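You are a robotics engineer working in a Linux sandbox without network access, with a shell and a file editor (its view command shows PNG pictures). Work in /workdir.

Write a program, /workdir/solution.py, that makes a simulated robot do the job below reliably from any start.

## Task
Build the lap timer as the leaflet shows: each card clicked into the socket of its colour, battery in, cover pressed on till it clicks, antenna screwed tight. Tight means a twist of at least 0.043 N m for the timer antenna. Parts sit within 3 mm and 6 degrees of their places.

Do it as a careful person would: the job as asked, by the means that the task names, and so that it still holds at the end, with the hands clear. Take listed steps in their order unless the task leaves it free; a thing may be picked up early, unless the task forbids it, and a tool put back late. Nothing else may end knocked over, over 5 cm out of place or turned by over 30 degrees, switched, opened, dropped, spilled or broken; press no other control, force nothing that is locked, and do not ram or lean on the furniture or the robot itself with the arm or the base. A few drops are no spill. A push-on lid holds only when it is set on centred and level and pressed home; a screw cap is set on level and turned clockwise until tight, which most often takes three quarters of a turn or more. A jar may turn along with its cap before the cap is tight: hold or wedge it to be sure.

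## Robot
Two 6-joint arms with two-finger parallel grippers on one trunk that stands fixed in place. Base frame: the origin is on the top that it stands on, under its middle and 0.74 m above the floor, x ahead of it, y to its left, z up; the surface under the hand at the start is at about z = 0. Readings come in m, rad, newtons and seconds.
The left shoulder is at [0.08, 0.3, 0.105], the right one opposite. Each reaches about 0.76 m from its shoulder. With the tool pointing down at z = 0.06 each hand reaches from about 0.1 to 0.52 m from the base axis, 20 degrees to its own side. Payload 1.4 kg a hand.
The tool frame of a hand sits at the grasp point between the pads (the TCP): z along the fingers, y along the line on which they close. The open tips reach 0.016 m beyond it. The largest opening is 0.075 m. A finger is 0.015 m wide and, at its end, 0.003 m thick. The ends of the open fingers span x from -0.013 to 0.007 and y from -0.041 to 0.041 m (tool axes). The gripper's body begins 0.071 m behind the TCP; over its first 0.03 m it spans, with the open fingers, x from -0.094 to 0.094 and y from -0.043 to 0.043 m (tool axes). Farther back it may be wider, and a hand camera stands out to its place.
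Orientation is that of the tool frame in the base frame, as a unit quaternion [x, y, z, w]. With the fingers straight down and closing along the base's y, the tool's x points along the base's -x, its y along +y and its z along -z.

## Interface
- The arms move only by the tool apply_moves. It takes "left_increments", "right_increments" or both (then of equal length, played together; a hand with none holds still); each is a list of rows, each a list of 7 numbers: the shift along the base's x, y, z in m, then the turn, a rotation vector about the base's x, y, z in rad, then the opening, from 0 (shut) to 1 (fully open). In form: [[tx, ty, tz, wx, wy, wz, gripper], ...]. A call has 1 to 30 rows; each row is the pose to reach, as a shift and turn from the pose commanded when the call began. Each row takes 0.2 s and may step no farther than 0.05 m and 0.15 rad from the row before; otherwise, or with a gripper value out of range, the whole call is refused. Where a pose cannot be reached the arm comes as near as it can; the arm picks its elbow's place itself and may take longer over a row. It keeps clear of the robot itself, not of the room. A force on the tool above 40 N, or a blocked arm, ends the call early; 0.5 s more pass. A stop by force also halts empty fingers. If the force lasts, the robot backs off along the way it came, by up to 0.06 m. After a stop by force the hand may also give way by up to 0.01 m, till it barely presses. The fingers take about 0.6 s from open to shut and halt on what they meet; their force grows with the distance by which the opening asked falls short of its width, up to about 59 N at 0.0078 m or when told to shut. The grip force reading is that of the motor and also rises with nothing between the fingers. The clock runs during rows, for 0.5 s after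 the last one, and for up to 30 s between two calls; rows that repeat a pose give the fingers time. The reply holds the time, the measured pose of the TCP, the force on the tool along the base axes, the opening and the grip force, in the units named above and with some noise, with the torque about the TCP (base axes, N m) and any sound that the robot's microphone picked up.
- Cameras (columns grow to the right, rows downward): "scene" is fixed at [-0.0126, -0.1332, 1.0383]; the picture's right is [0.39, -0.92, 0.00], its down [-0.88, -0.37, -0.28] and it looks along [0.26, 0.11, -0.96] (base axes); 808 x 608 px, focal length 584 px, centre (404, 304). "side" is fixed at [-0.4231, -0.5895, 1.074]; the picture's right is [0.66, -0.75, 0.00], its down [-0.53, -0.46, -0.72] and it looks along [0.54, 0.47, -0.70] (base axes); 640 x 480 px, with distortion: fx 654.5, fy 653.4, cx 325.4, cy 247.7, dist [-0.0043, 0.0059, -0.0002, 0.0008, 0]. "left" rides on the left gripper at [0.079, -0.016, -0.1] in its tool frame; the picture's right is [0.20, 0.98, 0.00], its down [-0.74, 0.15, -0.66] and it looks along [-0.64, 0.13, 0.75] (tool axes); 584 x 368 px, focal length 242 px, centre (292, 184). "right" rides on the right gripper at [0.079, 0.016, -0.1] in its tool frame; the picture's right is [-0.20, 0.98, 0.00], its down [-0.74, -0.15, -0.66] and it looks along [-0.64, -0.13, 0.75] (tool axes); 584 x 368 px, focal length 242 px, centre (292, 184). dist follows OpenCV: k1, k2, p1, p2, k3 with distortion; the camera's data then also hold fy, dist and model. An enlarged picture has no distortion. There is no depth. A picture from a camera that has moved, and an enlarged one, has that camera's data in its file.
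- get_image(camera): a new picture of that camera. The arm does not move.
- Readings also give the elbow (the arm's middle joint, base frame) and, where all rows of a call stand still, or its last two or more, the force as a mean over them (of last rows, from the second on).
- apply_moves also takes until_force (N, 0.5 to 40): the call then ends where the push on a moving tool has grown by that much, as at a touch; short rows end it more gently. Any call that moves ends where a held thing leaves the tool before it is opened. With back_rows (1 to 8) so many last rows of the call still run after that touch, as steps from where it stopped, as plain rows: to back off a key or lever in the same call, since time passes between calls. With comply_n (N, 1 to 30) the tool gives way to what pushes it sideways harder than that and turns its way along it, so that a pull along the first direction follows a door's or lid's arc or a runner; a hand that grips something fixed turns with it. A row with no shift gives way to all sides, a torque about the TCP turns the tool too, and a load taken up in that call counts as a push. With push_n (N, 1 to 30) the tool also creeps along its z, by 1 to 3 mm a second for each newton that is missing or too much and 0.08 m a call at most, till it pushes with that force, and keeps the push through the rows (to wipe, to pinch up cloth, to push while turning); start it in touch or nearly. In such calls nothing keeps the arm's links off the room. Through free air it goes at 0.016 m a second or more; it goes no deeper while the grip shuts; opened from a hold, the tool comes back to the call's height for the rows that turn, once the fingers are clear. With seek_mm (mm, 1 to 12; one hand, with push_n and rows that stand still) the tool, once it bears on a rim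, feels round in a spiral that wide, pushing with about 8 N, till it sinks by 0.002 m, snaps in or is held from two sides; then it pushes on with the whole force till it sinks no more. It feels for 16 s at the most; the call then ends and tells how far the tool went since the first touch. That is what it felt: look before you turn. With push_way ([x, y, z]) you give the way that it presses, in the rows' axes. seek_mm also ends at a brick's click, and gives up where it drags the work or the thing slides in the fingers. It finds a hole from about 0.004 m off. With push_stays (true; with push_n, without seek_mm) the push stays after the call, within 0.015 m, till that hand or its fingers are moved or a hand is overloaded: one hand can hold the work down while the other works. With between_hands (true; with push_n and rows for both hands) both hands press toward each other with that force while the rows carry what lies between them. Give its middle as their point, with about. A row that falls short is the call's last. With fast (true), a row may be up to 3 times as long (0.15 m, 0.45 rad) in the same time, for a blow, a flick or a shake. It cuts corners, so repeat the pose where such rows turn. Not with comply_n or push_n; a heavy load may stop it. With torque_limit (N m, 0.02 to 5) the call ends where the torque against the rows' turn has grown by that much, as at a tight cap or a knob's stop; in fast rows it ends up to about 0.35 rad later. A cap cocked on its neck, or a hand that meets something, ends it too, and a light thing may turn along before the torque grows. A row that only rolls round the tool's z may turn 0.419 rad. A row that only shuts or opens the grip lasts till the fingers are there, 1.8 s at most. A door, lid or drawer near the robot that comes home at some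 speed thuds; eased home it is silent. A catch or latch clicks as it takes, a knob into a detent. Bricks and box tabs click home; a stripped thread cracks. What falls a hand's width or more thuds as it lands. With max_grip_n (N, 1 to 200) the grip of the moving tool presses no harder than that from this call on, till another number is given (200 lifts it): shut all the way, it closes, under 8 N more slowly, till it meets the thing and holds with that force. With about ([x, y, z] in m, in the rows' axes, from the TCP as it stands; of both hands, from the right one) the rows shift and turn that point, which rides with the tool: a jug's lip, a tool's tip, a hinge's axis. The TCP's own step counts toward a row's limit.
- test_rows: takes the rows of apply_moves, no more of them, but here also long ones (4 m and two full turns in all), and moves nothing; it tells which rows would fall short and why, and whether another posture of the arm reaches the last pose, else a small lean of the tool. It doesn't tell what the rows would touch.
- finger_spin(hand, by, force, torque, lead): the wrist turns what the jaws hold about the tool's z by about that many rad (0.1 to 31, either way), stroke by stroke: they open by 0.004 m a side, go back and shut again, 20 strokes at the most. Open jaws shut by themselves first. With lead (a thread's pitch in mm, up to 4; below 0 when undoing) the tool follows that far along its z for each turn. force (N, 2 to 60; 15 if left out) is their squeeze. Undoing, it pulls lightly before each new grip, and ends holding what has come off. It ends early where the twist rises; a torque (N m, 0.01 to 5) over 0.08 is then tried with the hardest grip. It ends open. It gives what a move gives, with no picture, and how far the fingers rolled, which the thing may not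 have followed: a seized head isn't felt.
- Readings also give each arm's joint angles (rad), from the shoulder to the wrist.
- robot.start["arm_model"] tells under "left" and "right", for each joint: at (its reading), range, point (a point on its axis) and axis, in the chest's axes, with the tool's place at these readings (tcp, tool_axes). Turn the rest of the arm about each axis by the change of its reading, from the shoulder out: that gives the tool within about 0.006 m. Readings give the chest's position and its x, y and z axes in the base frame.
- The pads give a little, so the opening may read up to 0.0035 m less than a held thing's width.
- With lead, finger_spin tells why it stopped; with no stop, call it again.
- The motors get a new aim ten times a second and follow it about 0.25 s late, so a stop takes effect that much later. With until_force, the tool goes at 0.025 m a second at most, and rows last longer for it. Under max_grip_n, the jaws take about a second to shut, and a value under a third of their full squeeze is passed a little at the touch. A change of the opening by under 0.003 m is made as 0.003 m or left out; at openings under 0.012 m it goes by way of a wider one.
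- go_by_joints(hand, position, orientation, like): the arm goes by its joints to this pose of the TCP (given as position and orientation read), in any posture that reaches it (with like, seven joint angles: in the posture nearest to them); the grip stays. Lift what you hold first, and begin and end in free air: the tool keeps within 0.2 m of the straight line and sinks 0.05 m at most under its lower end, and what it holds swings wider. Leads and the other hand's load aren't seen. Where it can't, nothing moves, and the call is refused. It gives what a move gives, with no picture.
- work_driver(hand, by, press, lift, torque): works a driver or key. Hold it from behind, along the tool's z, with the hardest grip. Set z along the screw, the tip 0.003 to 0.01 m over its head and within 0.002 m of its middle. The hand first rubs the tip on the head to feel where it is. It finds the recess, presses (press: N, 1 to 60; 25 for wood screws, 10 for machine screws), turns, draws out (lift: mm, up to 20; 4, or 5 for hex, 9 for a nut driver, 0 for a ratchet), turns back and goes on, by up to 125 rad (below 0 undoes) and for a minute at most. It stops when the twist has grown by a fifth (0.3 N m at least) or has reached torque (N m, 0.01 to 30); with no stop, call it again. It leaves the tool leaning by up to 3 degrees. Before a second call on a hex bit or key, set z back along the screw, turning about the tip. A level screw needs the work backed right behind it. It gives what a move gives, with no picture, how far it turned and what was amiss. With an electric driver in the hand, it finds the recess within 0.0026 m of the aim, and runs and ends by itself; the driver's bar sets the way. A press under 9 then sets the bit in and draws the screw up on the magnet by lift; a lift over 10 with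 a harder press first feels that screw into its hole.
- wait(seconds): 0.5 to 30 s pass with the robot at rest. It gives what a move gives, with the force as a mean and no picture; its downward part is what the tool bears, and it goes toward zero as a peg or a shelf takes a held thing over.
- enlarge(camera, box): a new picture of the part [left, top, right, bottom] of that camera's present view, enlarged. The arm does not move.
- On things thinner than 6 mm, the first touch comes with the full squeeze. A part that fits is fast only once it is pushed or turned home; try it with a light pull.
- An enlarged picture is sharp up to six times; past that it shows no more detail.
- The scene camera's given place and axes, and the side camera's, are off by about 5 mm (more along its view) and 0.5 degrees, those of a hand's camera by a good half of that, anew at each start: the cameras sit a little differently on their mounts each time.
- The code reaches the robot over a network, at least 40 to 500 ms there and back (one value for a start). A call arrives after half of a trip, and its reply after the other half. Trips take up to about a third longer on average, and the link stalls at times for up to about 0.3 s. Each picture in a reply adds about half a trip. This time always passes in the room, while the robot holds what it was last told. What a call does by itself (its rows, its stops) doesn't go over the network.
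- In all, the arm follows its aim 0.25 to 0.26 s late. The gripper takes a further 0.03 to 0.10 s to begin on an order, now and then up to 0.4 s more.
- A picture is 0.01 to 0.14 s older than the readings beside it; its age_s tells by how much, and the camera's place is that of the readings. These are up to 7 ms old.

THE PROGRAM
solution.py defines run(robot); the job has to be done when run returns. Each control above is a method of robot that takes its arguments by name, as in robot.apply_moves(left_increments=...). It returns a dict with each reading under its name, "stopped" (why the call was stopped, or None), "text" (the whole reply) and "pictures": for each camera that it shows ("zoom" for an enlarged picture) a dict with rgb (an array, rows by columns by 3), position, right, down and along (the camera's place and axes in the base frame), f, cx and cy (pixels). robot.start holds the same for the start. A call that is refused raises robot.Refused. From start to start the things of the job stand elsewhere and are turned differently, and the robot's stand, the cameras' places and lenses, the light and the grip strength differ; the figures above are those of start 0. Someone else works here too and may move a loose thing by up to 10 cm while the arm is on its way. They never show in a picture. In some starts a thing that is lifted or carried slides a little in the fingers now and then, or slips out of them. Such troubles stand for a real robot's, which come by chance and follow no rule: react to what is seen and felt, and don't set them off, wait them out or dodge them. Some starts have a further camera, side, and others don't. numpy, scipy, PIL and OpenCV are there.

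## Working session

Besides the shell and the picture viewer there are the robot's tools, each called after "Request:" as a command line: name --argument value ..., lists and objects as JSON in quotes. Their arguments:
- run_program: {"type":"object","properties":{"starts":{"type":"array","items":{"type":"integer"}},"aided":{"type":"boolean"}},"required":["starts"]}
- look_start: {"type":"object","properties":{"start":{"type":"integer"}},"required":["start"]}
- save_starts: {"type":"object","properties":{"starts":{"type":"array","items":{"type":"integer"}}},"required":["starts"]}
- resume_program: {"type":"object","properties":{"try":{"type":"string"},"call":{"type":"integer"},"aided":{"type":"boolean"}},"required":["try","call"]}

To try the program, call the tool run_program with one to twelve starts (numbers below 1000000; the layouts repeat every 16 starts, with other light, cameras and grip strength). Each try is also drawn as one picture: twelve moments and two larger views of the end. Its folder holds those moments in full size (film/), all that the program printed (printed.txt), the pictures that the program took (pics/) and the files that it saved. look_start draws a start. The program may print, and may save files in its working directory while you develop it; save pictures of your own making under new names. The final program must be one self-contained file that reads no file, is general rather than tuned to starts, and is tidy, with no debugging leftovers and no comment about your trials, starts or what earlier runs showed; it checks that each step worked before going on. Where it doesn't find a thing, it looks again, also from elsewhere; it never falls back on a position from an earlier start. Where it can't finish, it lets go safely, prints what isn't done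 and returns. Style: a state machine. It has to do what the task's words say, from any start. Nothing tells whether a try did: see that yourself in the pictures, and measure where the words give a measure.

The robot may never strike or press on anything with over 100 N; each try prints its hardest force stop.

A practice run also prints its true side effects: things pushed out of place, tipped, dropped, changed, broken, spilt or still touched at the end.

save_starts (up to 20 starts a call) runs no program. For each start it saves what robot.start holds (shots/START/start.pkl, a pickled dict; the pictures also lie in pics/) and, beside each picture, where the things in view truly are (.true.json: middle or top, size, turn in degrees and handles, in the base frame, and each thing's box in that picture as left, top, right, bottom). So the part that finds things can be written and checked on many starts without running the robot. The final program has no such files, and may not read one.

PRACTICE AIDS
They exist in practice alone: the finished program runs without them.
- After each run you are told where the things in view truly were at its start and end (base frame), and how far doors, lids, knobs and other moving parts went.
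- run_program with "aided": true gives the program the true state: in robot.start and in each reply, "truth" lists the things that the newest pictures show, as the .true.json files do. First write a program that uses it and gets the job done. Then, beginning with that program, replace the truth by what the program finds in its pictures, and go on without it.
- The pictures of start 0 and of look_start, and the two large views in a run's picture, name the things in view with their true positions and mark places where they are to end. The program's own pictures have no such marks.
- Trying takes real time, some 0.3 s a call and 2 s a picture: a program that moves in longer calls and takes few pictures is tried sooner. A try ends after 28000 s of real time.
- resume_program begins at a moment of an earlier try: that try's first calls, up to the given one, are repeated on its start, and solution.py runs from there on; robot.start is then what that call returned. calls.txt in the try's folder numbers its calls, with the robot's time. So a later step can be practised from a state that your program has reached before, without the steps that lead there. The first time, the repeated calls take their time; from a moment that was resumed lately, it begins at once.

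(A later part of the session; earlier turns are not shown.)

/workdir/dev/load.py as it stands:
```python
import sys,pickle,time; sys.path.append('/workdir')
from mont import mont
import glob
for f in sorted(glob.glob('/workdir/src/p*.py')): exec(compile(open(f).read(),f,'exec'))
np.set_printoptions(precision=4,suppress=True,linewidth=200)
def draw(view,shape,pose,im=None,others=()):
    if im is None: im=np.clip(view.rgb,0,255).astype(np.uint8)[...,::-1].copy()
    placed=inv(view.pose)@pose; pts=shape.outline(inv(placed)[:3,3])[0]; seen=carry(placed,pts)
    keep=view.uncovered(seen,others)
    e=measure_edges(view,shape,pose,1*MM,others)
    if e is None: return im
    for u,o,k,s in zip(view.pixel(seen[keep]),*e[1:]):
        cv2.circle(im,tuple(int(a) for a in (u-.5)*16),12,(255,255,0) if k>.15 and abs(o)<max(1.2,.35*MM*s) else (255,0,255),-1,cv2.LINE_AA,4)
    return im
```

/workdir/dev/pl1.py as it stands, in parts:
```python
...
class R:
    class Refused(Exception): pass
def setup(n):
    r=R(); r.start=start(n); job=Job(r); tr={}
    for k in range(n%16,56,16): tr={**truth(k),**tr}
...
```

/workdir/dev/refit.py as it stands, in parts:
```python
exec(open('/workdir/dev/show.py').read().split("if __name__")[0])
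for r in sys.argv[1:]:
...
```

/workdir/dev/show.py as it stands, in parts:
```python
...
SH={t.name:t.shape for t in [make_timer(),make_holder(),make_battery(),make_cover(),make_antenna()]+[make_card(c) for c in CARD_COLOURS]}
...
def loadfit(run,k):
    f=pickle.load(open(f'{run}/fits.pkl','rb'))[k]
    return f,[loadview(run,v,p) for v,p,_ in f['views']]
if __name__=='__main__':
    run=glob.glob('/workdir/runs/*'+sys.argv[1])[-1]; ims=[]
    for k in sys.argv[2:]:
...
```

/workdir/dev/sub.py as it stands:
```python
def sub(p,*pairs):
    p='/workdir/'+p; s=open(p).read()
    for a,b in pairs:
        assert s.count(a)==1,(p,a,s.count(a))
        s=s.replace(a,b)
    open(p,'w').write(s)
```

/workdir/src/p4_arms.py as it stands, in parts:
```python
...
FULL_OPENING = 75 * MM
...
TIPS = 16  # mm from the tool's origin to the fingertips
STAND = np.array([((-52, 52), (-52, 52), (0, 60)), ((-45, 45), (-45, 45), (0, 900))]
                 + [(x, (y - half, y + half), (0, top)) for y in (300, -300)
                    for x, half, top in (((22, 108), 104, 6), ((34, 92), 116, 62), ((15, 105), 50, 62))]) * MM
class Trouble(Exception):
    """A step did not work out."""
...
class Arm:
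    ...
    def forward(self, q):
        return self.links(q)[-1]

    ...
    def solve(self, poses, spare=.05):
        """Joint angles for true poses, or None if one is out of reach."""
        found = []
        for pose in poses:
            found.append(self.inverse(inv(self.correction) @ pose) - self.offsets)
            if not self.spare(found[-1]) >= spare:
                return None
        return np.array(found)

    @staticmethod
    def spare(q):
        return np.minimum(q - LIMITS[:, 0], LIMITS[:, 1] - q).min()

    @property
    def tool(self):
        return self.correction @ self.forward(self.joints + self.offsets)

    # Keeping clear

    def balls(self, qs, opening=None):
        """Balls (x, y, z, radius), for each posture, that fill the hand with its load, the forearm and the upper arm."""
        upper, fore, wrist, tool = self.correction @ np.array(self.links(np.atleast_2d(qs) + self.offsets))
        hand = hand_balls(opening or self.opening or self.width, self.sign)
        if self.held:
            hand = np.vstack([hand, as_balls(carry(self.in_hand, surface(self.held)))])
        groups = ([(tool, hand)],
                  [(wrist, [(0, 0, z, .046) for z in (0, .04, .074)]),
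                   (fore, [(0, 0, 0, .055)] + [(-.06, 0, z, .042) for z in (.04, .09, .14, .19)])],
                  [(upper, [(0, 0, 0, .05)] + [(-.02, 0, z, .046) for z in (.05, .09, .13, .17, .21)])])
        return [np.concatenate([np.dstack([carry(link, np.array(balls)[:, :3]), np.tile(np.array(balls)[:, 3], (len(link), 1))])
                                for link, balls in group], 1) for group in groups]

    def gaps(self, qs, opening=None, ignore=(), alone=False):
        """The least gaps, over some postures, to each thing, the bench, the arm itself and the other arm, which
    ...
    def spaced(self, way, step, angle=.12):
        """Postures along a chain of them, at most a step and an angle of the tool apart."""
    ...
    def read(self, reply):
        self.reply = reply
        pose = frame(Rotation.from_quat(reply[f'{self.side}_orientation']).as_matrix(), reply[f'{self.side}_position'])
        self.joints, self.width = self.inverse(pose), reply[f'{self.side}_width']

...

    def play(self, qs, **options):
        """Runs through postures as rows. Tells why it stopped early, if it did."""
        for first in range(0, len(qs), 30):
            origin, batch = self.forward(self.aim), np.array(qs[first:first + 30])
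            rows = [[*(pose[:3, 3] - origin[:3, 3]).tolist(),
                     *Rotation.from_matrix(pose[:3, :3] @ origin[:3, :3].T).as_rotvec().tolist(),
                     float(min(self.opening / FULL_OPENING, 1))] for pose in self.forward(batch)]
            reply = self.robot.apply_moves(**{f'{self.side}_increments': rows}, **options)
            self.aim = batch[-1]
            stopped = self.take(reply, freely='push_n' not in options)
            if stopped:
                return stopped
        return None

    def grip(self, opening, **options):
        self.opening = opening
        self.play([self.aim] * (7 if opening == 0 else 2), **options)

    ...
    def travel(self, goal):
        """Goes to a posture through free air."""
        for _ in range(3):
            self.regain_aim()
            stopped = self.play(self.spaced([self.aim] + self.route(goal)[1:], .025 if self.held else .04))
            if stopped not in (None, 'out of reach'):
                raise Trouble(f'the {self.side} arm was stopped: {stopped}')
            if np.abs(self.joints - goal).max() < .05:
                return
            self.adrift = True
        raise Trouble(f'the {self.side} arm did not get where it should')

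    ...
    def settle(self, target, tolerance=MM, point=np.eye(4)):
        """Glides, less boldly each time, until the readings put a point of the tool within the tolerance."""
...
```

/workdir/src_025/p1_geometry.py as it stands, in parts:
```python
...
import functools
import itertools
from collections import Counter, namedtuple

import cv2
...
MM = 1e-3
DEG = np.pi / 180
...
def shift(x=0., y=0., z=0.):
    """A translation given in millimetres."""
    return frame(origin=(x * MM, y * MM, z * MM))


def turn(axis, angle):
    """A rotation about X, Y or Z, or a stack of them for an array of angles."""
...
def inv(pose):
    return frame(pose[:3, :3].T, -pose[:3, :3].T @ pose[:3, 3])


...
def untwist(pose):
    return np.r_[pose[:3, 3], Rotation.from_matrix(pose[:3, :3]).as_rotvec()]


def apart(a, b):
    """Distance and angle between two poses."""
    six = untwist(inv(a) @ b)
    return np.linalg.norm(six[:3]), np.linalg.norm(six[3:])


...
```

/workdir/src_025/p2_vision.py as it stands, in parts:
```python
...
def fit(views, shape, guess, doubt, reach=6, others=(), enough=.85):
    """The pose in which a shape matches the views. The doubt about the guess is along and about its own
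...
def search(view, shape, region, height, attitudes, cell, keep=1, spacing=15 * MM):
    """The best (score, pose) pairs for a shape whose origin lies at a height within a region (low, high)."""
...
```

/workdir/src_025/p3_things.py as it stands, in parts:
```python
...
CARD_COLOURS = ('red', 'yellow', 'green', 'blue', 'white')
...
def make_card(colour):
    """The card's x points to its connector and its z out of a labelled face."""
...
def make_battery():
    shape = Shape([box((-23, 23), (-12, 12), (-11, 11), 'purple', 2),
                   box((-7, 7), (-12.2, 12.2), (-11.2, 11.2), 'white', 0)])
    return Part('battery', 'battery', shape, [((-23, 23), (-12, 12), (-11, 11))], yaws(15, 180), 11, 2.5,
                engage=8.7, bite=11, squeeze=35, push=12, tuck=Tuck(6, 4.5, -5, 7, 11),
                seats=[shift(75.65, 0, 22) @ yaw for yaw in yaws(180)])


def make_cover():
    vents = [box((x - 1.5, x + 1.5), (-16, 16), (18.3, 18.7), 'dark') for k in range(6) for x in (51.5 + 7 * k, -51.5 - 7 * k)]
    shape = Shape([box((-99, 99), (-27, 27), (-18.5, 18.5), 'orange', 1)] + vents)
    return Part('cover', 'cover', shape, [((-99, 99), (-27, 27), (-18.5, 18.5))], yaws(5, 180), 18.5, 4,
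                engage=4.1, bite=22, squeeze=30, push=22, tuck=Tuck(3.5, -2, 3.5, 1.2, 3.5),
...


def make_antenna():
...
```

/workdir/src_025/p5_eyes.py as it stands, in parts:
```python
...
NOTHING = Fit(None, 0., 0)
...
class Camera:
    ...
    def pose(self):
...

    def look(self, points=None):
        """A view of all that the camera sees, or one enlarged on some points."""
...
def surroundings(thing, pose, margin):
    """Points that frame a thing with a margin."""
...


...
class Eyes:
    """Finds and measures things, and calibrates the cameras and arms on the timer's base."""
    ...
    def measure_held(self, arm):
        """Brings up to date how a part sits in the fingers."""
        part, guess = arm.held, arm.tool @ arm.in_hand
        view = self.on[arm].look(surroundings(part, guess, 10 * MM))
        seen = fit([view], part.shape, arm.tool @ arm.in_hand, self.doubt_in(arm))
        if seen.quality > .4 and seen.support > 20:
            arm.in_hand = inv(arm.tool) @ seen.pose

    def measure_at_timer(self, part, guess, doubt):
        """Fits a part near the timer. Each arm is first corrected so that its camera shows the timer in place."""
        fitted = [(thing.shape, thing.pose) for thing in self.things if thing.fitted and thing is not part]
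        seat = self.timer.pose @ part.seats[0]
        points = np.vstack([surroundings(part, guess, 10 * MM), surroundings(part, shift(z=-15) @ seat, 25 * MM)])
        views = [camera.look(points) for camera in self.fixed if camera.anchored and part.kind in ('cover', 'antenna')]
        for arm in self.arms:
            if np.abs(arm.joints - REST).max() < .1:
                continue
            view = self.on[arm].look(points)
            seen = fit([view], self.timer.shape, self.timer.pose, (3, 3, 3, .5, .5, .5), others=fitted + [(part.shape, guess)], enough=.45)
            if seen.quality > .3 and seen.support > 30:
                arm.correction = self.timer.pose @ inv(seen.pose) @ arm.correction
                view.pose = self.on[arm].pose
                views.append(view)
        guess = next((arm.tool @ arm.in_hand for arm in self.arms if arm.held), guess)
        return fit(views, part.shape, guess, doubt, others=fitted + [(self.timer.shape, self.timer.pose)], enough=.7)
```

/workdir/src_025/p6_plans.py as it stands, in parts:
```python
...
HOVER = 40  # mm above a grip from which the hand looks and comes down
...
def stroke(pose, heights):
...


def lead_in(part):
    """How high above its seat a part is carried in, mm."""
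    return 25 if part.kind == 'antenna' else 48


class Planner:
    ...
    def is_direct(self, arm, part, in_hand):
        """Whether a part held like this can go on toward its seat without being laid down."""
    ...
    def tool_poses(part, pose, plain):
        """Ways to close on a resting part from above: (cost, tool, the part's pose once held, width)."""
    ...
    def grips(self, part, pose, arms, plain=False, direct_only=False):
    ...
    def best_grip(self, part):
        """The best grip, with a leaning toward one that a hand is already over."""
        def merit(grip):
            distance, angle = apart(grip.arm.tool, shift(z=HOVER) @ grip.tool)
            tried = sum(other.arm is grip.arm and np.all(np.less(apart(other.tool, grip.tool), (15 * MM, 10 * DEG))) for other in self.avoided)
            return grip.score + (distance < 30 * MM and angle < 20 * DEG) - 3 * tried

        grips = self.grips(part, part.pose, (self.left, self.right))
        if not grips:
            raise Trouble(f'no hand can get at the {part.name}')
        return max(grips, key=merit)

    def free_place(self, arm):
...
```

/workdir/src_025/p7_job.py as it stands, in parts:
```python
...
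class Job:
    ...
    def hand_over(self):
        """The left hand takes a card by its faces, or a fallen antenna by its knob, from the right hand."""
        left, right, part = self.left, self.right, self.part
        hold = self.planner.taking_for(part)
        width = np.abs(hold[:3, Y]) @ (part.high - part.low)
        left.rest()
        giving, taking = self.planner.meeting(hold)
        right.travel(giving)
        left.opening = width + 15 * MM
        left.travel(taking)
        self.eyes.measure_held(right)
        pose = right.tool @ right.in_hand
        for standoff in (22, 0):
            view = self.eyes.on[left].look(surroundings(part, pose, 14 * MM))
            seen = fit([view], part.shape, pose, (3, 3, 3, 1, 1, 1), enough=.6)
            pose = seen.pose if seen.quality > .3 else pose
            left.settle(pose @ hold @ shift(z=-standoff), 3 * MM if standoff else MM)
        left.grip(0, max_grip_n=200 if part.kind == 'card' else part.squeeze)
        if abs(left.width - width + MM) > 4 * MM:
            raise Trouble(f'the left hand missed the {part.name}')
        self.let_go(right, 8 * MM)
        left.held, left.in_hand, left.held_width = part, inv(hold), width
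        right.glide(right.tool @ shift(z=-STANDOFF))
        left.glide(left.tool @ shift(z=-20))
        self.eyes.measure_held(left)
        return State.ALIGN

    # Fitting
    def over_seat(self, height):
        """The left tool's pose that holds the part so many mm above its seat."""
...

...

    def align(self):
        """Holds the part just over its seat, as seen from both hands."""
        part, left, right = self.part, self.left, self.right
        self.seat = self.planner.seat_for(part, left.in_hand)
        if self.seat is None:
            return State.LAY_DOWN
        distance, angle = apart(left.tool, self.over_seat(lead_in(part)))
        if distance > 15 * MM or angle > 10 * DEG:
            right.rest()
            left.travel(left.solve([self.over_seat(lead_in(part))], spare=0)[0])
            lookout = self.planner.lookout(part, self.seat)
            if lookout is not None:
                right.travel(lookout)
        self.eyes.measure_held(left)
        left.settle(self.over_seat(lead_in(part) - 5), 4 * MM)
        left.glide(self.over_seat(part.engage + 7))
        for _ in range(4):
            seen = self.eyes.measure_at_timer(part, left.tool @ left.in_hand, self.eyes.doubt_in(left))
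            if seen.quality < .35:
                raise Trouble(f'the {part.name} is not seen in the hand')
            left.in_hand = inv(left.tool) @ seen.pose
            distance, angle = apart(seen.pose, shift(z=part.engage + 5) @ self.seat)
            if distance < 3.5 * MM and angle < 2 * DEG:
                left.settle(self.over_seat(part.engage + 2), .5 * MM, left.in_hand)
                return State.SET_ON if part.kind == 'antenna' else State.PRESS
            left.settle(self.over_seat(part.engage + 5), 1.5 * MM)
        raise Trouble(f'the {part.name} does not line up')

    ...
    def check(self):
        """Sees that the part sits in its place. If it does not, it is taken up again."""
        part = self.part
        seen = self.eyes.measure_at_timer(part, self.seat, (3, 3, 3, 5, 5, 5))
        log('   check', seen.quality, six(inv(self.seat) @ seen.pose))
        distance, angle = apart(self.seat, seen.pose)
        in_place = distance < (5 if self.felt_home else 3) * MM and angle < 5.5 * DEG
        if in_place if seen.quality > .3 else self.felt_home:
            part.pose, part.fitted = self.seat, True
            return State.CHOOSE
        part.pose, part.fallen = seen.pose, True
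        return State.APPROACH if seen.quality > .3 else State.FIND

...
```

```bash
cd /workdir && awk '/ALIGN yellow/{p=1} p' runs/025_start22/log.txt | sed '/CHOOSE yellow/,$d' | cut -c1-200 | head -70; echo; awk '/PRESS red/{p=1} p' runs/025_start2/log.txt | sed '/CHOOSE red/,$d' | cut -c1-260 | head -50
```

```text
ALIGN yellow card call=164 t=279 real=453
      fit#59 [63] yellow card q 0.79 n 45 moved [-0.   0.   0.  -0.   0.  -0.4] at [294.8 165.9  85.4] 0.4s
      fit#60 [64] timer q 0.57 n 214 moved [-0.8  0.2 -0.2 -0.   0.2  0.1] at [294.7 125.8   1.8] 0.2s
      fit#61 [65] timer q 0.52 n 149 moved [ 1.5 -0.7 -0.1  0.   0.2 -0.1] at [293.8 123.5   1.9] 0.2s
      fit#62 [64, 65] yellow card q 0.20 n 27 moved [ 0.2  4.4  0.9 -0.2 -0.  -0.4] at [298.1 164.8  50.8] 0.7s
  !! Trouble('the yellow card is not seen in the hand')
RECOVER yellow card call=172 t=294 real=475
ALIGN yellow card call=173 t=296 real=478
      fit#63 [66] yellow card q 0.56 n 24 moved [ 0.5  4.8  0.5 -0.4  0.6 -2. ] at [298.9 164.9  80.1] 0.3s
      fit#64 [67] timer q 0.56 n 213 moved [ 0.5 -0.3 -0.2  0.1  0.1 -0.2] at [294.2 124.4   1.8] 0.2s
      fit#65 [68] timer q 0.56 n 150 moved [ 0.2 -0.   0.1 -0.   0.   0. ] at [294.5 124.8   2.1] 0.2s
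      fit#66 [67, 68] yellow card q 0.19 n 24 moved [ 0.4  0.2  0.2 -0.   0.2  0.3] at [293.9 165.8  50.1] 0.8s
  !! Trouble('the yellow card is not seen in the hand')
RECOVER yellow card call=178 t=299 real=486
ALIGN yellow card call=179 t=302 real=490
      fit#67 [69] yellow card q 0.53 n 17 moved [ 0.9  0.5  0.  -0.1  0.4 -0.8] at [294.4 166.1  79.1] 0.3s
      fit#68 [70] timer q 0.55 n 200 moved [-0.1  0.2  0.2 -0.  -0.  -0. ] at [294.7 125.1   2.2] 0.2s
      fit#69 [71] timer q 0.57 n 153 moved [-0.1  0.1  0.  -0.   0.  -0. ] at [294.6 125.    2. ] 0.1s
      fit#70 [70, 71] yellow card q 0.18 n 23 moved [ 1.7  0.9  0.1  0.   0.2 -0.3] at [293.9 165.6  48.9] 1.3s
  !! Trouble('the yellow card is not seen in the hand')
RECOVER yellow card call=183 t=304 real=497
LAY_DOWN yellow card call=184 t=307 real=499
      fit#71 [72] yellow card q 0.50 n 16 moved [ 0.8  0.5  0.2 -0.1  0.3 -0.8] at [168.8   6.4  56.4] 0.4s
    grip left 0.025 -> 0.025 0.0
FIND yellow card call=198 t=333 real=535
      fit#72 [74] yellow card q 0.89 n 139 moved [ 1.8  0.6 -7.6 -0.4  1.3  3.3] at [168.6  -0.9  -2.1] 0.0s
APPROACH yellow card call=201 t=339 real=543
    grip plan right score 9.9 direct True open 0.044 tilt 0 [ 0.171 -0.004  0.017]
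      fit#73 [75] yellow card q 0.92 n 143 moved [ 0.6 -0.8 -0.4 -0.2  0.5  3.1] at [164.8  -0.4   5.1] 0.0s
    grip plan right score 9.9 direct True open 0.044 tilt 0 [ 0.171 -0.004  0.017]
GRASP yellow card call=203 t=345 real=548
    grip right 0 -> 0.0293 26.5
      fit#74 [76] yellow card q 0.93 n 113 moved [ 1.2  0.5  0.6 -0.1  0.7  0.1] at [167.8  -3.1  44.2] 0.1s
HAND_OVER yellow card call=209 t=353 real=558
      fit#75 [77] yellow card q 0.56 n 68 moved [-0.3  0.1  0.2 -0.   0.2  0. ] at [293.4  14.9  55.8] 0.4s
      fit#76 [78] yellow card q 0.78 n 56 moved [-0.7  0.5 -0.6 -0.7 -0.4 -0. ] at [293.2  15.8  56.1] 0.0s
      fit#77 [79] yellow card q 0.78 n 57 moved [-0.2  1.4 -0.1 -0.2 -0.3 -0.1] at [294.   16.8  56.6] 0.0s
    grip left 0 -> 0.0097 58.2
    grip right 0.046 -> 0.046 0.0
      fit#78 [80] yellow card q 0.89 n 48 moved [ 1.2  0.8 -0.   0.  -0.2  1. ] at [281.6  24.8  69.2] 0.0s
ALIGN yellow card call=222 t=370 real=583
      fit#79 [81] yellow card q 0.78 n 43 moved [ 0.   0.  -0.  -0.   0.1 -0.4] at [293.6 166.3  84.5] 0.3s
      fit#80 [82] timer q 0.58 n 215 moved [-0.4 -0.2 -0.2 -0.   0.2 -0.1] at [294.3 125.4   1.8] 0.2s
      fit#81 [83] timer q 0.66 n 196 moved [ 0.8 -0.9 -0.9  0.   0.3 -0. ] at [293.6 124.1   1.1] 0.2s
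      fit#82 [82, 83] yellow card q 0.84 n 137 moved [-0.2 -0.3  0.  -0.4 -0.1  0.2] at [294.9 164.6  51.2] 0.1s
PRESS yellow card call=232 t=387 real=606
   down [-5.   1.3  0.5  0.2  0.2  0. ] [0.6, 0.3, 5.3]
    note left 391.3 ['heard: snap'] None
   pushed 0 {} [ 1.5  0.3  0.5  0.2 -0.   0.4] [2.8, 0.3, 19.2]
   eased [ 0.2 -0.2  0.3  0.1 -0.   0.2] [-0.1, 0.4, -0.5]
    grip left 0.019000000000000003 -> 0.0187 0.0
   opened [ 0.2  0.   0.1  0.1 -0.   0.2] [0.3, -0.7, 0.5]
CHECK yellow card call=238 t=397 real=616
      fit#83 [84] timer q 0.56 n 191 moved [-0.2 -0.5  0.3 -0.1  0.   0.1] at [294.  125.2   2.3] 0.3s
      fit#84 [85] timer q 0.64 n 160 moved [0.1 0.2 0.2 0.  0.  0. ] at [294.7 124.9   2.2] 0.2s
      fit#85 [84, 85] yellow card q 0.55 n 146 moved [ 0.3  0.2  0.   0.3 -0.2  0.2] at [295.  165.7  35.8] 4.7s
   check 0.5509433962264151 [ 0.3  0.2  0.   0.3 -0.2  0.2]

PRESS red card call=97 t=171 real=324
   down [-6.6 -0.7 -0.2  0.   0.1 -0.3] [0.0, -1.2, 7.7]
   pushed 0 {} [-4.4  0.  -0.  -0.3  0.3  0.1] [0.0, -1.2, 20.1]
   pushed 7 {} [-0.8 -2.1  0.1 -0.2  0.6 -0.5] [-1.2, -2.5, 26.6]
    note left 195.0 ['the left tool went since the first touch: [-0.0007, -0.0002, 0.0129]'] None
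   pushed 7 {'seek_mm': 3} [-17.9  -3.4   0.3  -0.2   0.9  -6.4] [-1.6, -0.6, 8.7]
   eased [-19.3  -3.5   0.2  -0.2   0.8  -6.6] [-0.2, 0.0, 0.2]
  !! Trouble('the red card did not go home')
RECOVER red card call=103 t=198 real=370
ALIGN red card call=104 t=200 real=373
      fit#50 [55] red card q 0.89 n 33 moved [ 0.6  0.4 -0.2  0.1 -0.   0.2] at [195.1 311.4  83.5] 0.0s
      fit#51 [56] timer q 0.68 n 224 moved [-0.1  0.1 -0.  -0.1 -0.   0.2] at [194.  245.3   2. ] 0.2s
      fit#52 [57] timer q 0.76 n 273 moved [-0.5 -1.7 -0.6 -0.1  0.2 -0. ] at [192.2 245.7   1.4] 0.2s
      fit#53 [56, 57] red card q 0.71 n 94 moved [-0.2 -0.1  0.  -0.2 -0.1 -0.1] at [193.3 311.8  49.8] 0.1s
PRESS red card call=115 t=219 real=406
   down [-4.8 -1.1  0.1 -0.  -0.  -0.3] [1.4, 0.5, 5.8]
    note left 223.5 ['heard: snap'] None
   pushed 0 {} [ 2.   0.8 -0.3 -0.  -0.  -0.1] [5.1, 0.8, 18.8]
   eased [ 0.1 -0.4 -0.1 -0.  -0.  -0.4] [-1.1, 0.6, 0.2]
    grip left 0.019000000000000003 -> 0.019 0.1
   opened [-0.  -0.4 -0.1 -0.  -0.  -0.4] [0.5, 0.2, 0.2]
CHECK red card call=121 t=230 real=420
      fit#54 [58] timer q 0.66 n 218 moved [ 0.1 -0.3  0.4  0.  -0.  -0.1] at [193.5 245.    2.4] 0.2s
      fit#55 [59] timer q 0.71 n 223 moved [-0.1  0.   0.2  0.   0.1  0. ] at [193.9 245.2   2.2] 0.2s
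      fit#56 [58, 59] red card q 0.63 n 149 moved [ 0.6 -0.4 -0.   0.1 -0.4 -0. ] at [193.4 311.9  35.5] 2.9s
   check 0.6260504201680672 [ 0.6 -0.4 -0.   0.1 -0.4 -0. ]
```

```bash
cd /workdir && python3 dev/show.py 025_start22 59 62 63
```

```text
(no output)
```

View /workdir/pics/a.png

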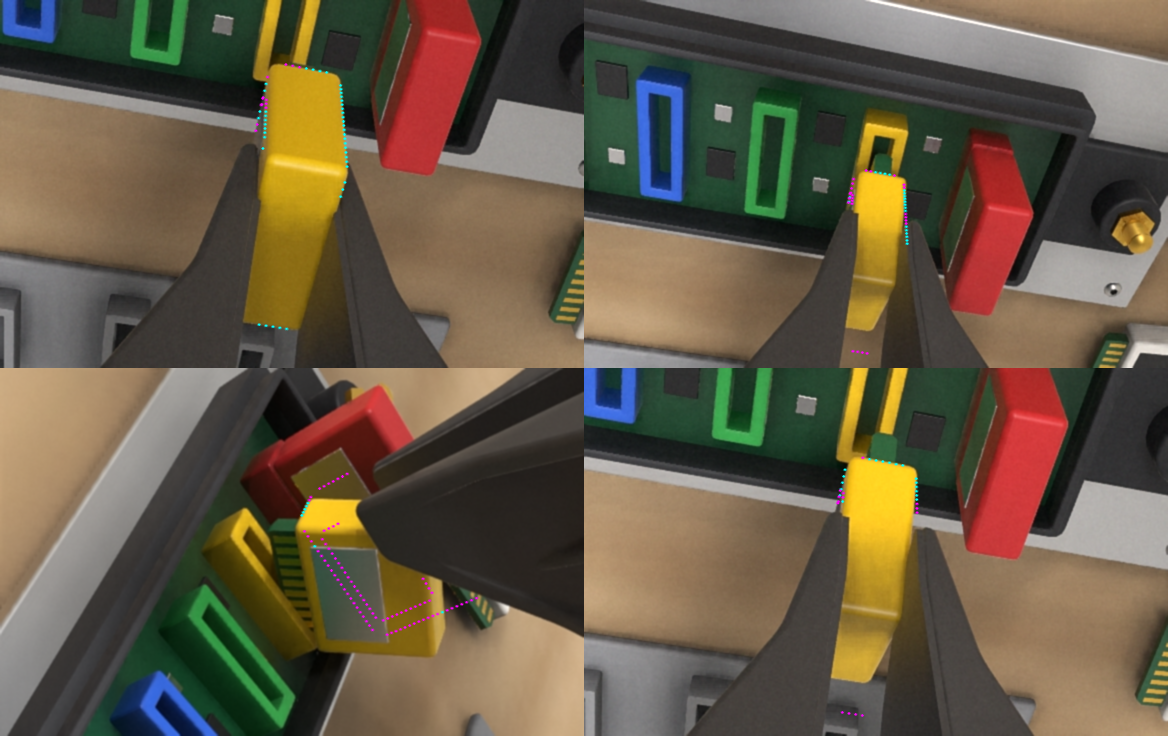

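```bash
cd /workdir && python3 - <<'E'
exec(open('dev/sub.py').read())
sub('src/p4_arms.py',
("""STAND = np.array([((-52, 52), (-52, 52), (0, 60)), ((-45, 45), (-45, 45), (0, 900))]
""","""STAND = np.array([((-x, x), (-y, y), (0, top)) for x, y, top in ((52, 28, 60), (28, 52, 60), (44, 44, 130))]
                 + [((-30 - .37 * z, 55 - .37 * z), (-30, 30), (z, z + 80)) for z in range(130, 600, 80)]
"""),
("""    def play(self, qs, **options):
        \"\"\"Runs through postures as rows. Tells why it stopped early, if it did.\"\"\"
        for first in range(0, len(qs), 30):
            origin, batch = self.forward(self.aim), np.array(qs[first:first + 30])
            rows = [[*(pose[:3, 3] - origin[:3, 3]).tolist(),
                     *Rotation.from_matrix(pose[:3, :3] @ origin[:3, :3].T).as_rotvec().tolist(),
                     float(min(self.opening / FULL_OPENING, 1))] for pose in self.forward(batch)]
            reply = self.robot.apply_moves(**{f'{self.side}_increments': rows}, **options)
""","""    def rows(self, qs, opening):
        origin = self.forward(self.aim)
        return {f'{self.side}_increments': [
            [*(pose[:3, 3] - origin[:3, 3]).tolist(), *Rotation.from_matrix(pose[:3, :3] @ origin[:3, :3].T).as_rotvec().tolist(),
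             float(min(opening / FULL_OPENING, 1))] for pose in self.forward(np.array(qs))]}

    def meets_body(self, qs, opening):
        \"\"\"Whether the robot would refuse any of these postures for being too near its own body.\"\"\"
        lead_up = list(self.spaced([self.aim, qs[0]], .15, .5)[:-1])
        text = self.robot.test_rows(**self.rows(lead_up + list(qs), opening))['text']
        short = re.search(r'short: row ([\\d, ]+)\\(.*body', text)
        return bool(short) and int(short[1].split()[-1]) > len(lead_up)

    def play(self, qs, **options):
        \"\"\"Runs through postures as rows. Tells why it stopped early, if it did.\"\"\"
        for first in range(0, len(qs), 30):
            batch = qs[first:first + 30]
            reply = self.robot.apply_moves(**self.rows(batch, self.opening), **options)
"""),
("""            if stopped:
                raise Trouble(f'the {self.side} hand was stopped: {stopped}')
            tolerance""","""            if stopped not in (None, 'out of reach'):
                raise Trouble(f'the {self.side} hand was stopped: {stopped}')
            tolerance"""))
sub('src/p1_geometry.py',("import itertools\n","import itertools\nimport re\n"))
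sub('src/p6_plans.py',
("""        grips = self.grips(part, part.pose, (self.left, self.right))
        if not grips:
            raise Trouble(f'no hand can get at the {part.name}')
        return max(grips, key=merit)
""","""        for grip in sorted(self.grips(part, part.pose, (self.left, self.right)), key=merit, reverse=True):
            if not grip.arm.meets_body(grip.arm.solve(stroke(grip.tool, (HOVER, 20, 8, 0))), grip.opening + 4 * MM):
                return grip
        raise Trouble(f'no hand can get at the {part.name}')
"""))
sub('src/p5_eyes.py',
("""    @staticmethod
    def doubt_in(arm):
        \"\"\"How a part may sit in the fingers, which centre it and square it along the line they close on.\"\"\"
        closing = np.abs(arm.in_hand[Y, :3]) > .7
        return np.r_[np.where(closing, 1, 4), np.where(closing, 7, 1.5)]
""","""    @staticmethod
    def fit_held(arm, views, **options):
        \"\"\"Fits the part in a hand. The fingers centre it and square it along the line they close on, but it
        may have slid or swung round between them.\"\"\"
        closing, best = np.abs(arm.in_hand[Y, :3]) > .7, NOTHING
        doubt = np.r_[np.where(closing, 1, 4), np.where(closing, 7, 1.5)]
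        for swing in (0, 22, -22, 44, -44):
            guess = arm.tool @ shift(z=9) @ turn(Y, swing * DEG) @ shift(z=-9) @ arm.in_hand
            seen = fit(views, arm.held.shape, guess, doubt, **options)
            if not swing or seen.quality > max(best.quality + .15, .5) and seen.support > 1.2 * best.support:
                best = seen
            if best.quality > .6:
                break
        return best
"""),
("""        part, guess = arm.held, arm.tool @ arm.in_hand
        view = self.on[arm].look(surroundings(part, guess, 10 * MM))
        seen = fit([view], part.shape, arm.tool @ arm.in_hand, self.doubt_in(arm))
""","""        seen = self.fit_held(arm, [self.on[arm].look(surroundings(arm.held, arm.tool @ arm.in_hand, 10 * MM))])
"""),
("def measure_at_timer(self, part, guess, doubt):","def measure_at_timer(self, part, guess):"),
("""        guess = next((arm.tool @ arm.in_hand for arm in self.arms if arm.held), guess)
        return fit(views, part.shape, guess, doubt, others=fitted + [(self.timer.shape, self.timer.pose)], enough=.7)
""","""        options = dict(others=fitted + [(self.timer.shape, self.timer.pose)], enough=.7)
        holder = next((arm for arm in self.arms if arm.held), None)
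        return self.fit_held(holder, views, **options) if holder else fit(views, part.shape, guess, (3, 3, 3, 5, 5, 5), **options)
"""))
sub('src/p7_job.py',
("""        self.eyes.measure_held(left)
        left.settle(self.over_seat(lead_in(part) - 5), 4 * MM)""","""        self.eyes.measure_held(left)
        self.check_hold()
        left.settle(self.over_seat(lead_in(part) - 5), 4 * MM)"""),
("measure_at_timer(part, left.tool @ left.in_hand, self.eyes.doubt_in(left))","measure_at_timer(part, left.tool @ left.in_hand)"),
("""            left.in_hand = inv(left.tool) @ seen.pose
""","""            left.in_hand = inv(left.tool) @ seen.pose
            self.check_hold()
"""),
("""    def align(self):""","""    def check_hold(self):
        if not self.planner.is_direct(self.left, self.part, self.left.in_hand):
            raise Trouble(f'the {self.part.name} has slid too far in the fingers')

    def align(self):"""),
("measure_at_timer(part, self.seat, (3, 3, 3, 5, 5, 5))","measure_at_timer(part, self.seat)"))
sub('dev/pl1.py',("""    class Refused(Exception): pass
""","""    class Refused(Exception): pass
    def test_rows(self,**k): return dict(text='')
"""))
E
cd dev; cat > swing.py <<'E'
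import sys; ARGS=sys.argv[1:]; __name__='x'
exec(open('/workdir/dev/show.py').read())
PARTS={t.name:t for t in [make_battery(),make_cover(),make_antenna()]+[make_card(c) for c in CARD_COLOURS]}
for run in sorted(glob.glob('/workdir/runs/'+ARGS[0])):
    F=pickle.load(open(run+'/fits.pkl','rb'))
    for k,f in enumerate(F):
        if f['name'] in PARTS and 1.5 in np.array(f['freedom']) and f['result'][1]<=.6:
            _,views=loadfit(run,k); d=pickle.load(open(f'{run}/v{f["views"][-1][0]:03d}.pkl','rb'))
            tools=[t for w,t in d['hands']]; tool=min(tools,key=lambda t:apart(t,f['guess'])[0])
            class A: pass
            a=A(); a.tool=tool; a.in_hand=inv(tool)@f['guess']; a.held=PARTS[f['name']]; t0=time.time()
            r=Eyes.fit_held(a,views,others=[(SH[n],p) for n,p in f['others']],enough=.7 if f['others'] else .85)
            print(run[-11:],k,f['name'],len(views),'%.2f %d -> %.2f %d'%(*f['result'][1:],*r[1:]),(untwist(inv(f['guess'])@r.pose)/np.repeat([MM,DEG],3)).round(1),'%.0fs'%(time.time()-t0),flush=True)
E
export OMP_NUM_THREADS=1; python3 pl1.py 3 5 > a.txt & timeout 500 python3 swing.py '025_start2*'; wait; cat a.txt
```

```text
/025_start2 81 green card 1 0.47 26 -> 0.47 26 [ 0.5  0.2  0.2 -0.  -0.6  0.1] 2s
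/025_start2 82 green card 1 0.35 19 -> 0.35 19 [-0.3 -0.2  0.   0.   0.1  0.1] 3s
/025_start2 113 white card 1 0.10 6 -> 0.10 6 [-0.1  0.5  0.5 -0.3 -0.2  0.2] 3s
/025_start2 136 battery 2 0.55 70 -> 0.55 70 [-1.3 -0.1  1.6  0.5  1.5  0.9] 8s
/025_start2 139 battery 2 0.57 77 -> 0.57 77 [ 0.9 -0.  -1.  -0.7 -0.7 -0.8] 8s
/025_start2 145 cover 1 0.37 92 -> 0.37 92 [ 0.7 -0.1  0.7  0.5  0.   0.2] 4s
/025_start2 146 cover 1 0.34 83 -> 0.34 83 [ 0.9 -0.1  0.6  0.5 -0.2  0.1] 4s
/025_start2 161 antenna 2 0.45 75 -> 0.45 75 [ 0.6  0.  -1.4 -0.1  0.4 -0.1] 9s
025_start21 51 red card 2 0.58 87 -> 0.58 87 [-0.3 -0.2 -0.1 -0.5  0.   0.1] 7s
025_start21 60 yellow card 1 0.58 71 -> 0.58 71 [-0.1  0.   0.1 -0.  -0.   0.1] 4s
025_start21 83 green card 2 0.58 95 -> 0.58 95 [-0.3 -0.3 -0.  -0.3  0.1  1.3] 8s
025_start21 111 white card 1 0.07 5 -> 0.07 5 [ 0.2 -1.1 -0.  -0.1 -0.2 -2.3] 2s
025_start21 134 battery 1 0.57 48 -> 0.57 48 [-0.   0.   0.2 -0.   0.3  0. ] 2s
025_start21 157 antenna 3 0.50 123 -> 0.50 123 [ 0.1 -0.   0.3 -0.1  1.   0.1] 9s
025_start22 62 yellow card 2 0.20 27 -> 0.20 27 [ 0.2  4.4  0.9 -0.2 -0.  -0.4] 4s
025_start22 63 yellow card 1 0.56 24 -> 0.56 24 [ 0.5  4.8  0.5 -0.4  0.6 -2. ] 1s
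025_start22 66 yellow card 2 0.19 24 -> 0.61 96 [  9.6   5.2  -0.4   0.4  -0.5 -25. ] 2s
025_start22 67 yellow card 1 0.53 17 -> 0.53 17 [ 0.9  0.5  0.  -0.1  0.4 -0.8] 1s
025_start22 70 yellow card 2 0.18 23 -> 0.58 91 [  9.6   5.2  -0.4   0.4  -0.5 -25. ] 4s
025_start22 71 yellow card 1 0.50 16 -> 0.50 16 [ 0.8  0.5  0.2 -0.1  0.3 -0.8] 1s
025_start22 75 yellow card 1 0.56 68 -> 0.56 68 [-0.3  0.1  0.2 -0.   0.2  0. ] 2s
025_start22 95 green card 1 0.57 34 -> 0.57 34 [-0.1 -0.1  0.   0.  -0.1 -0.9] 1s
025_start22 119 white card 1 0.45 49 -> 0.66 71 [  7.3  -0.2  -6.6  -0.1 -54.4   0.2] 1s
025_start22 164 antenna 3 0.51 121 -> 0.51 121 [ 0.1  0.1  0.6 -1.7 -0.3  0.1] 7s
025_start22 166 antenna 3 0.45 108 -> 0.45 108 [-0.2 -0.   0.6  0.5 -0.1  0. ] 7s
025_start23 41 red card 2 0.55 90 -> 0.55 90 [-0.6 -0.4  0.  -0.2 -0.1  0.4] 4s
025_start23 50 yellow card 1 0.57 70 -> 0.57 70 [-0.1  0.  -0.1  0.1  0.1 -0.2] 2s
025_start23 69 green card 1 0.54 27 -> 0.54 27 [ 1.8  1.5  0.3 -0.1 -0.3  1.6] 1s
025_start23 70 green card 1 0.40 20 -> 0.40 20 [ 0.1  0.   0.   0.  -0.1 -0.2] 1s
025_start23 101 white card 1 0.47 28 -> 0.47 28 [-0.4  1.8  0.1 -0.1 -0.2  1.7] 2s
025_start23 105 white card 2 0.48 92 -> 0.48 92 [ 1.4  0.7 -0.1  0.3 -0.3 -1.1] 6s
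025_start23 111 battery 1 0.60 51 -> 0.60 51 [-0.3 -0.3 -0.2 -0.9 -0.8 -0.2] 1s
025_start23 114 battery 2 0.45 54 -> 0.45 54 [ 0.   0.  -0.1 -0.4 -0.  -0.1] 7s
025_start23 131 antenna 1 0.49 48 -> 0.49 48 [ 0.1  0.1  0.3  0.5 -0.5  0. ] 3s
025_start23 133 antenna 3 0.56 152 -> 0.56 152 [0.5 0.4 0.2 0.5 0.2 0. ] 15s
025_start26 53 red card 2 0.58 89 -> 0.58 89 [-0.3 -0.1 -0.1 -0.5  0.1  0.4] 6s
025_start26 59 yellow card 1 0.55 68 -> 0.55 68 [ 0.   0.  -0.1 -0.2 -0.5  0.1] 3s
025_start26 79 green card 1 0.59 33 -> 0.59 33 [-0.5 -0.4  0.1 -0.1  0.1 -0.1] 2s
025_start26 82 green card 2 0.54 84 -> 0.54 84 [ 0.2  0.1 -0.1 -0.3  0.  -0.5] 7s
025_start26 85 green card 2 0.58 89 -> 0.58 89 [ 0.   0.1 -0.  -0.3  0.1  0.5] 7s
025_start26 145 antenna 1 0.53 59 -> 0.53 59 [-0.1 -0.1  0.2 -0.1 -0.1 -0. ] 3s
025_start26 147 antenna 3 0.54 159 -> 0.54 159 [-0.  -0.1  0.2 -0.3  0.9 -0.2] 11s
025_start28 70 green card 1 0.56 32 -> 0.56 32 [-0.4 -0.4  0.1 -0.1 -0.1 -1.1] 3s
025_start28 73 green card 2 0.52 81 -> 0.52 81 [ 0.9  0.2 -0.1 -0.3 -0.2  0.6] 8s
025_start28 82 blue card 1 0.36 19 -> 0.36 19 [-1.3  0.6 -0.2  0.1 -0.1  0.5] 3s
025_start28 132 antenna 2 0.46 79 -> 0.46 79 [-0.1 -0.5 -1.1  0.6 -0.2 -0. ] 10s
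3 [0.24 0.3 ] [50, 50]  |red L6 R10 h0/19 |yel L6 R10 h1/30 |gre L0t R10 h1/29 |blu !!no hand can get at the blue card |whi L6 R10 h0/25 |bat L10 |cov L10 |ant L10 NOLOOK 21s
5 [0.2  0.15] [50, 50]  |red L6 R10 h0/33 |yel L5 R10 h0/55 |gre L6 R10 h0/77 |blu L6 R10 h0/101 |whi R10 h0/125 |bat R5t L10 |cov L10t |ant L10 NOLOOK 23s
```

```bash
cd /workdir && python3 - <<'E'
exec(open('dev/sub.py').read())
sub('src/p5_eyes.py',
("""        may have slid or swung round between them.\"\"\"""","""        may have slid between them, or swung round, which takes more than one view to tell.\"\"\""""),
("""            if not swing or seen.quality > max(best.quality + .15, .5) and seen.support > 1.2 * best.support:
                best = seen
            if best.quality > .6:
                break""","""            if not swing or seen.quality > .5 and seen.support > 1.5 * best.support:
                best = seen
            if best.quality > .35 or len(views) < 2:
                break"""))
E
cd dev; cat > blue.py <<'E'
from pl1 import *
job=setup(3); part=job.parts[3]; pl=job.planner; print(part.pose[:3,3])
for p in job.parts[:3]: p.pose=job.timer.pose@p.seats[0]
out=[]
for cost,tool,base,width in pl.tool_poses(part,part.pose,False):
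  for sl in (0,-5,5,-9,9):
    t=tool@shift(sl)
    for arm in job.arms:
        qs=arm.solve(stroke(t,(0,8,20,HOVER)),spare=.02)
        if qs is None: continue
        g=arm.gaps(qs,opening=width+7*MM,ignore=[part],alone=True)/MM; gh=arm.gaps(qs[-1],opening=width+7*MM,ignore=[part],alone=True)/MM
        out.append((g.min(),arm.side,sl,round(width*1000),t[:3,X].round(1),t[:3,Z].round(1),'stand %.0f own %.0f other %.0f bench %.0f hover %.0f'%(g[0],g[-2],g[-1],g[-3],gh.min()),qs[0].round(2),round(cost,1)))
for o in sorted(out,key=lambda o:-o[0])[:25]: print('%.1f'%o[0],*o[1:])
E
python3 blue.py
```

```text
[0.0477 0.1694 0.0055]
-4.5 left -9 34 [0.2 1.  0.2] [ 0.   0.2 -1. ] stand 1 own -4 other 149 bench 8 hover 1 [ 1.71 -0.02  2.34  1.03  1.58 -0.02] 3.7
-5.6 left -9 34 [0.2 1.  0.2] [ 0.   0.2 -1. ] stand 1 own -6 other 150 bench 6 hover 1 [ 1.71 -0.01  2.34  1.02  1.58 -0.02] 2.5
-6.6 left -9 34 [0.2 1.  0.2] [ 0.   0.2 -1. ] stand 1 own -7 other 150 bench 4 hover 1 [ 1.71 -0.01  2.35  1.01  1.58 -0.02] 1.3
-7.1 left -5 34 [0.2 1.  0.2] [ 0.   0.2 -1. ] stand 5 own -7 other 153 bench 8 hover 5 [ 1.71 -0.03  2.35  1.03  1.58 -0.02] 3.7
-8.3 left -5 34 [0.2 1.  0.2] [ 0.   0.2 -1. ] stand 5 own -8 other 154 bench 6 hover 5 [ 1.71 -0.03  2.36  1.03  1.58 -0.02] 2.5
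-9.1 left -9 30 [ 0.8 -0.1  0.6] [ 0.6 -0.1 -0.8] stand -9 own 32 other 270 bench 1 hover -9 [ 2.54  0.09  2.5   1.02  1.96 -0.66] 1.5
-9.1 left -9 30 [ 0.8 -0.1  0.6] [ 0.6 -0.1 -0.8] stand -9 own 31 other 270 bench 3 hover -9 [ 2.54  0.08  2.49  1.03  1.96 -0.66] 2.7
-9.1 left -9 30 [ 0.8 -0.1  0.6] [ 0.6 -0.1 -0.8] stand -9 own 31 other 270 bench 5 hover -9 [ 2.54  0.07  2.49  1.04  1.96 -0.66] 3.9
-9.2 left -9 30 [ 0.9 -0.1  0.4] [ 0.4 -0.1 -0.9] stand -9 own 28 other 260 bench 2 hover -9 [ 2.46 -0.1   2.54  0.99  1.88 -0.8 ] 1.1
-9.2 left -9 30 [ 0.9 -0.1  0.4] [ 0.4 -0.1 -0.9] stand -9 own 28 other 260 bench 4 hover -9 [ 2.46 -0.11  2.54  1.    1.88 -0.8 ] 2.3
-9.2 left -9 30 [ 0.9 -0.1  0.4] [ 0.4 -0.1 -0.9] stand -9 own 28 other 260 bench 6 hover -9 [ 2.46 -0.12  2.53  1.01  1.88 -0.8 ] 3.5
-9.3 left -9 30 [ 1.  -0.2  0.2] [ 0.2 -0.  -1. ] stand -9 own 21 other 255 bench 4 hover -9 [ 2.31 -0.31  2.59  0.98  1.75 -0.98] 0.6
-9.3 left -9 30 [ 1.  -0.2  0.2] [ 0.2 -0.  -1. ] stand -9 own 21 other 254 bench 8 hover -9 [ 2.31 -0.32  2.58  1.    1.75 -0.98] 3.0
-9.3 left -9 30 [ 1.  -0.2  0.2] [ 0.2 -0.  -1. ] stand -9 own 21 other 255 bench 6 hover -9 [ 2.31 -0.31  2.58  0.99  1.75 -0.98] 1.8
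-9.4 left -5 34 [0.2 1.  0.2] [ 0.   0.2 -1. ] stand 5 own -9 other 154 bench 4 hover 5 [ 1.71 -0.03  2.36  1.02  1.58 -0.02] 1.3
-9.5 left -5 30 [ 0.8 -0.1  0.6] [ 0.6 -0.1 -0.8] stand -10 own 30 other 268 bench 3 hover -9 [ 2.53  0.07  2.5   1.02  1.97 -0.67] 1.5
-9.5 left -5 30 [ 0.8 -0.1  0.6] [ 0.6 -0.1 -0.8] stand -10 own 30 other 268 bench 7 hover -9 [ 2.53  0.06  2.5   1.04  1.97 -0.67] 3.9
-9.5 left -5 30 [ 0.8 -0.1  0.6] [ 0.6 -0.1 -0.8] stand -10 own 30 other 268 bench 5 hover -9 [ 2.53  0.06  2.5   1.03  1.97 -0.67] 2.7
-10.2 left 0 34 [0.2 1.  0.2] [ 0.   0.2 -1. ] stand 10 own -10 other 158 bench 9 hover 10 [ 1.71 -0.06  2.37  1.04  1.58 -0.02] 3.7
-10.2 left -5 30 [ 0.9 -0.1  0.4] [ 0.4 -0.1 -0.9] stand -10 own 26 other 259 bench 3 hover -9 [ 2.44 -0.12  2.55  1.    1.88 -0.81] 1.1
-10.2 left -5 30 [ 0.9 -0.1  0.4] [ 0.4 -0.1 -0.9] stand -10 own 26 other 259 bench 5 hover -9 [ 2.44 -0.13  2.54  1.01  1.88 -0.81] 2.3
-10.2 left -5 30 [ 0.9 -0.1  0.4] [ 0.4 -0.1 -0.9] stand -10 own 26 other 258 bench 7 hover -9 [ 2.44 -0.13  2.54  1.02  1.88 -0.81] 3.5
-10.7 left 0 30 [ 0.8 -0.1  0.6] [ 0.6 -0.1 -0.8] stand -11 own 29 other 266 bench 8 hover -9 [ 2.52  0.04  2.51  1.04  1.98 -0.69] 2.7
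-10.7 left 0 30 [ 0.8 -0.1  0.6] [ 0.6 -0.1 -0.8] stand -11 own 29 other 266 bench 6 hover -9 [ 2.52  0.05  2.51  1.03  1.98 -0.69] 1.5
-10.7 left 0 30 [ 0.8 -0.1  0.6] [ 0.6 -0.1 -0.8] stand -11 own 29 other 265 bench 10 hover -9 [ 2.52  0.03  2.5   1.05  1.98 -0.69] 3.9
```

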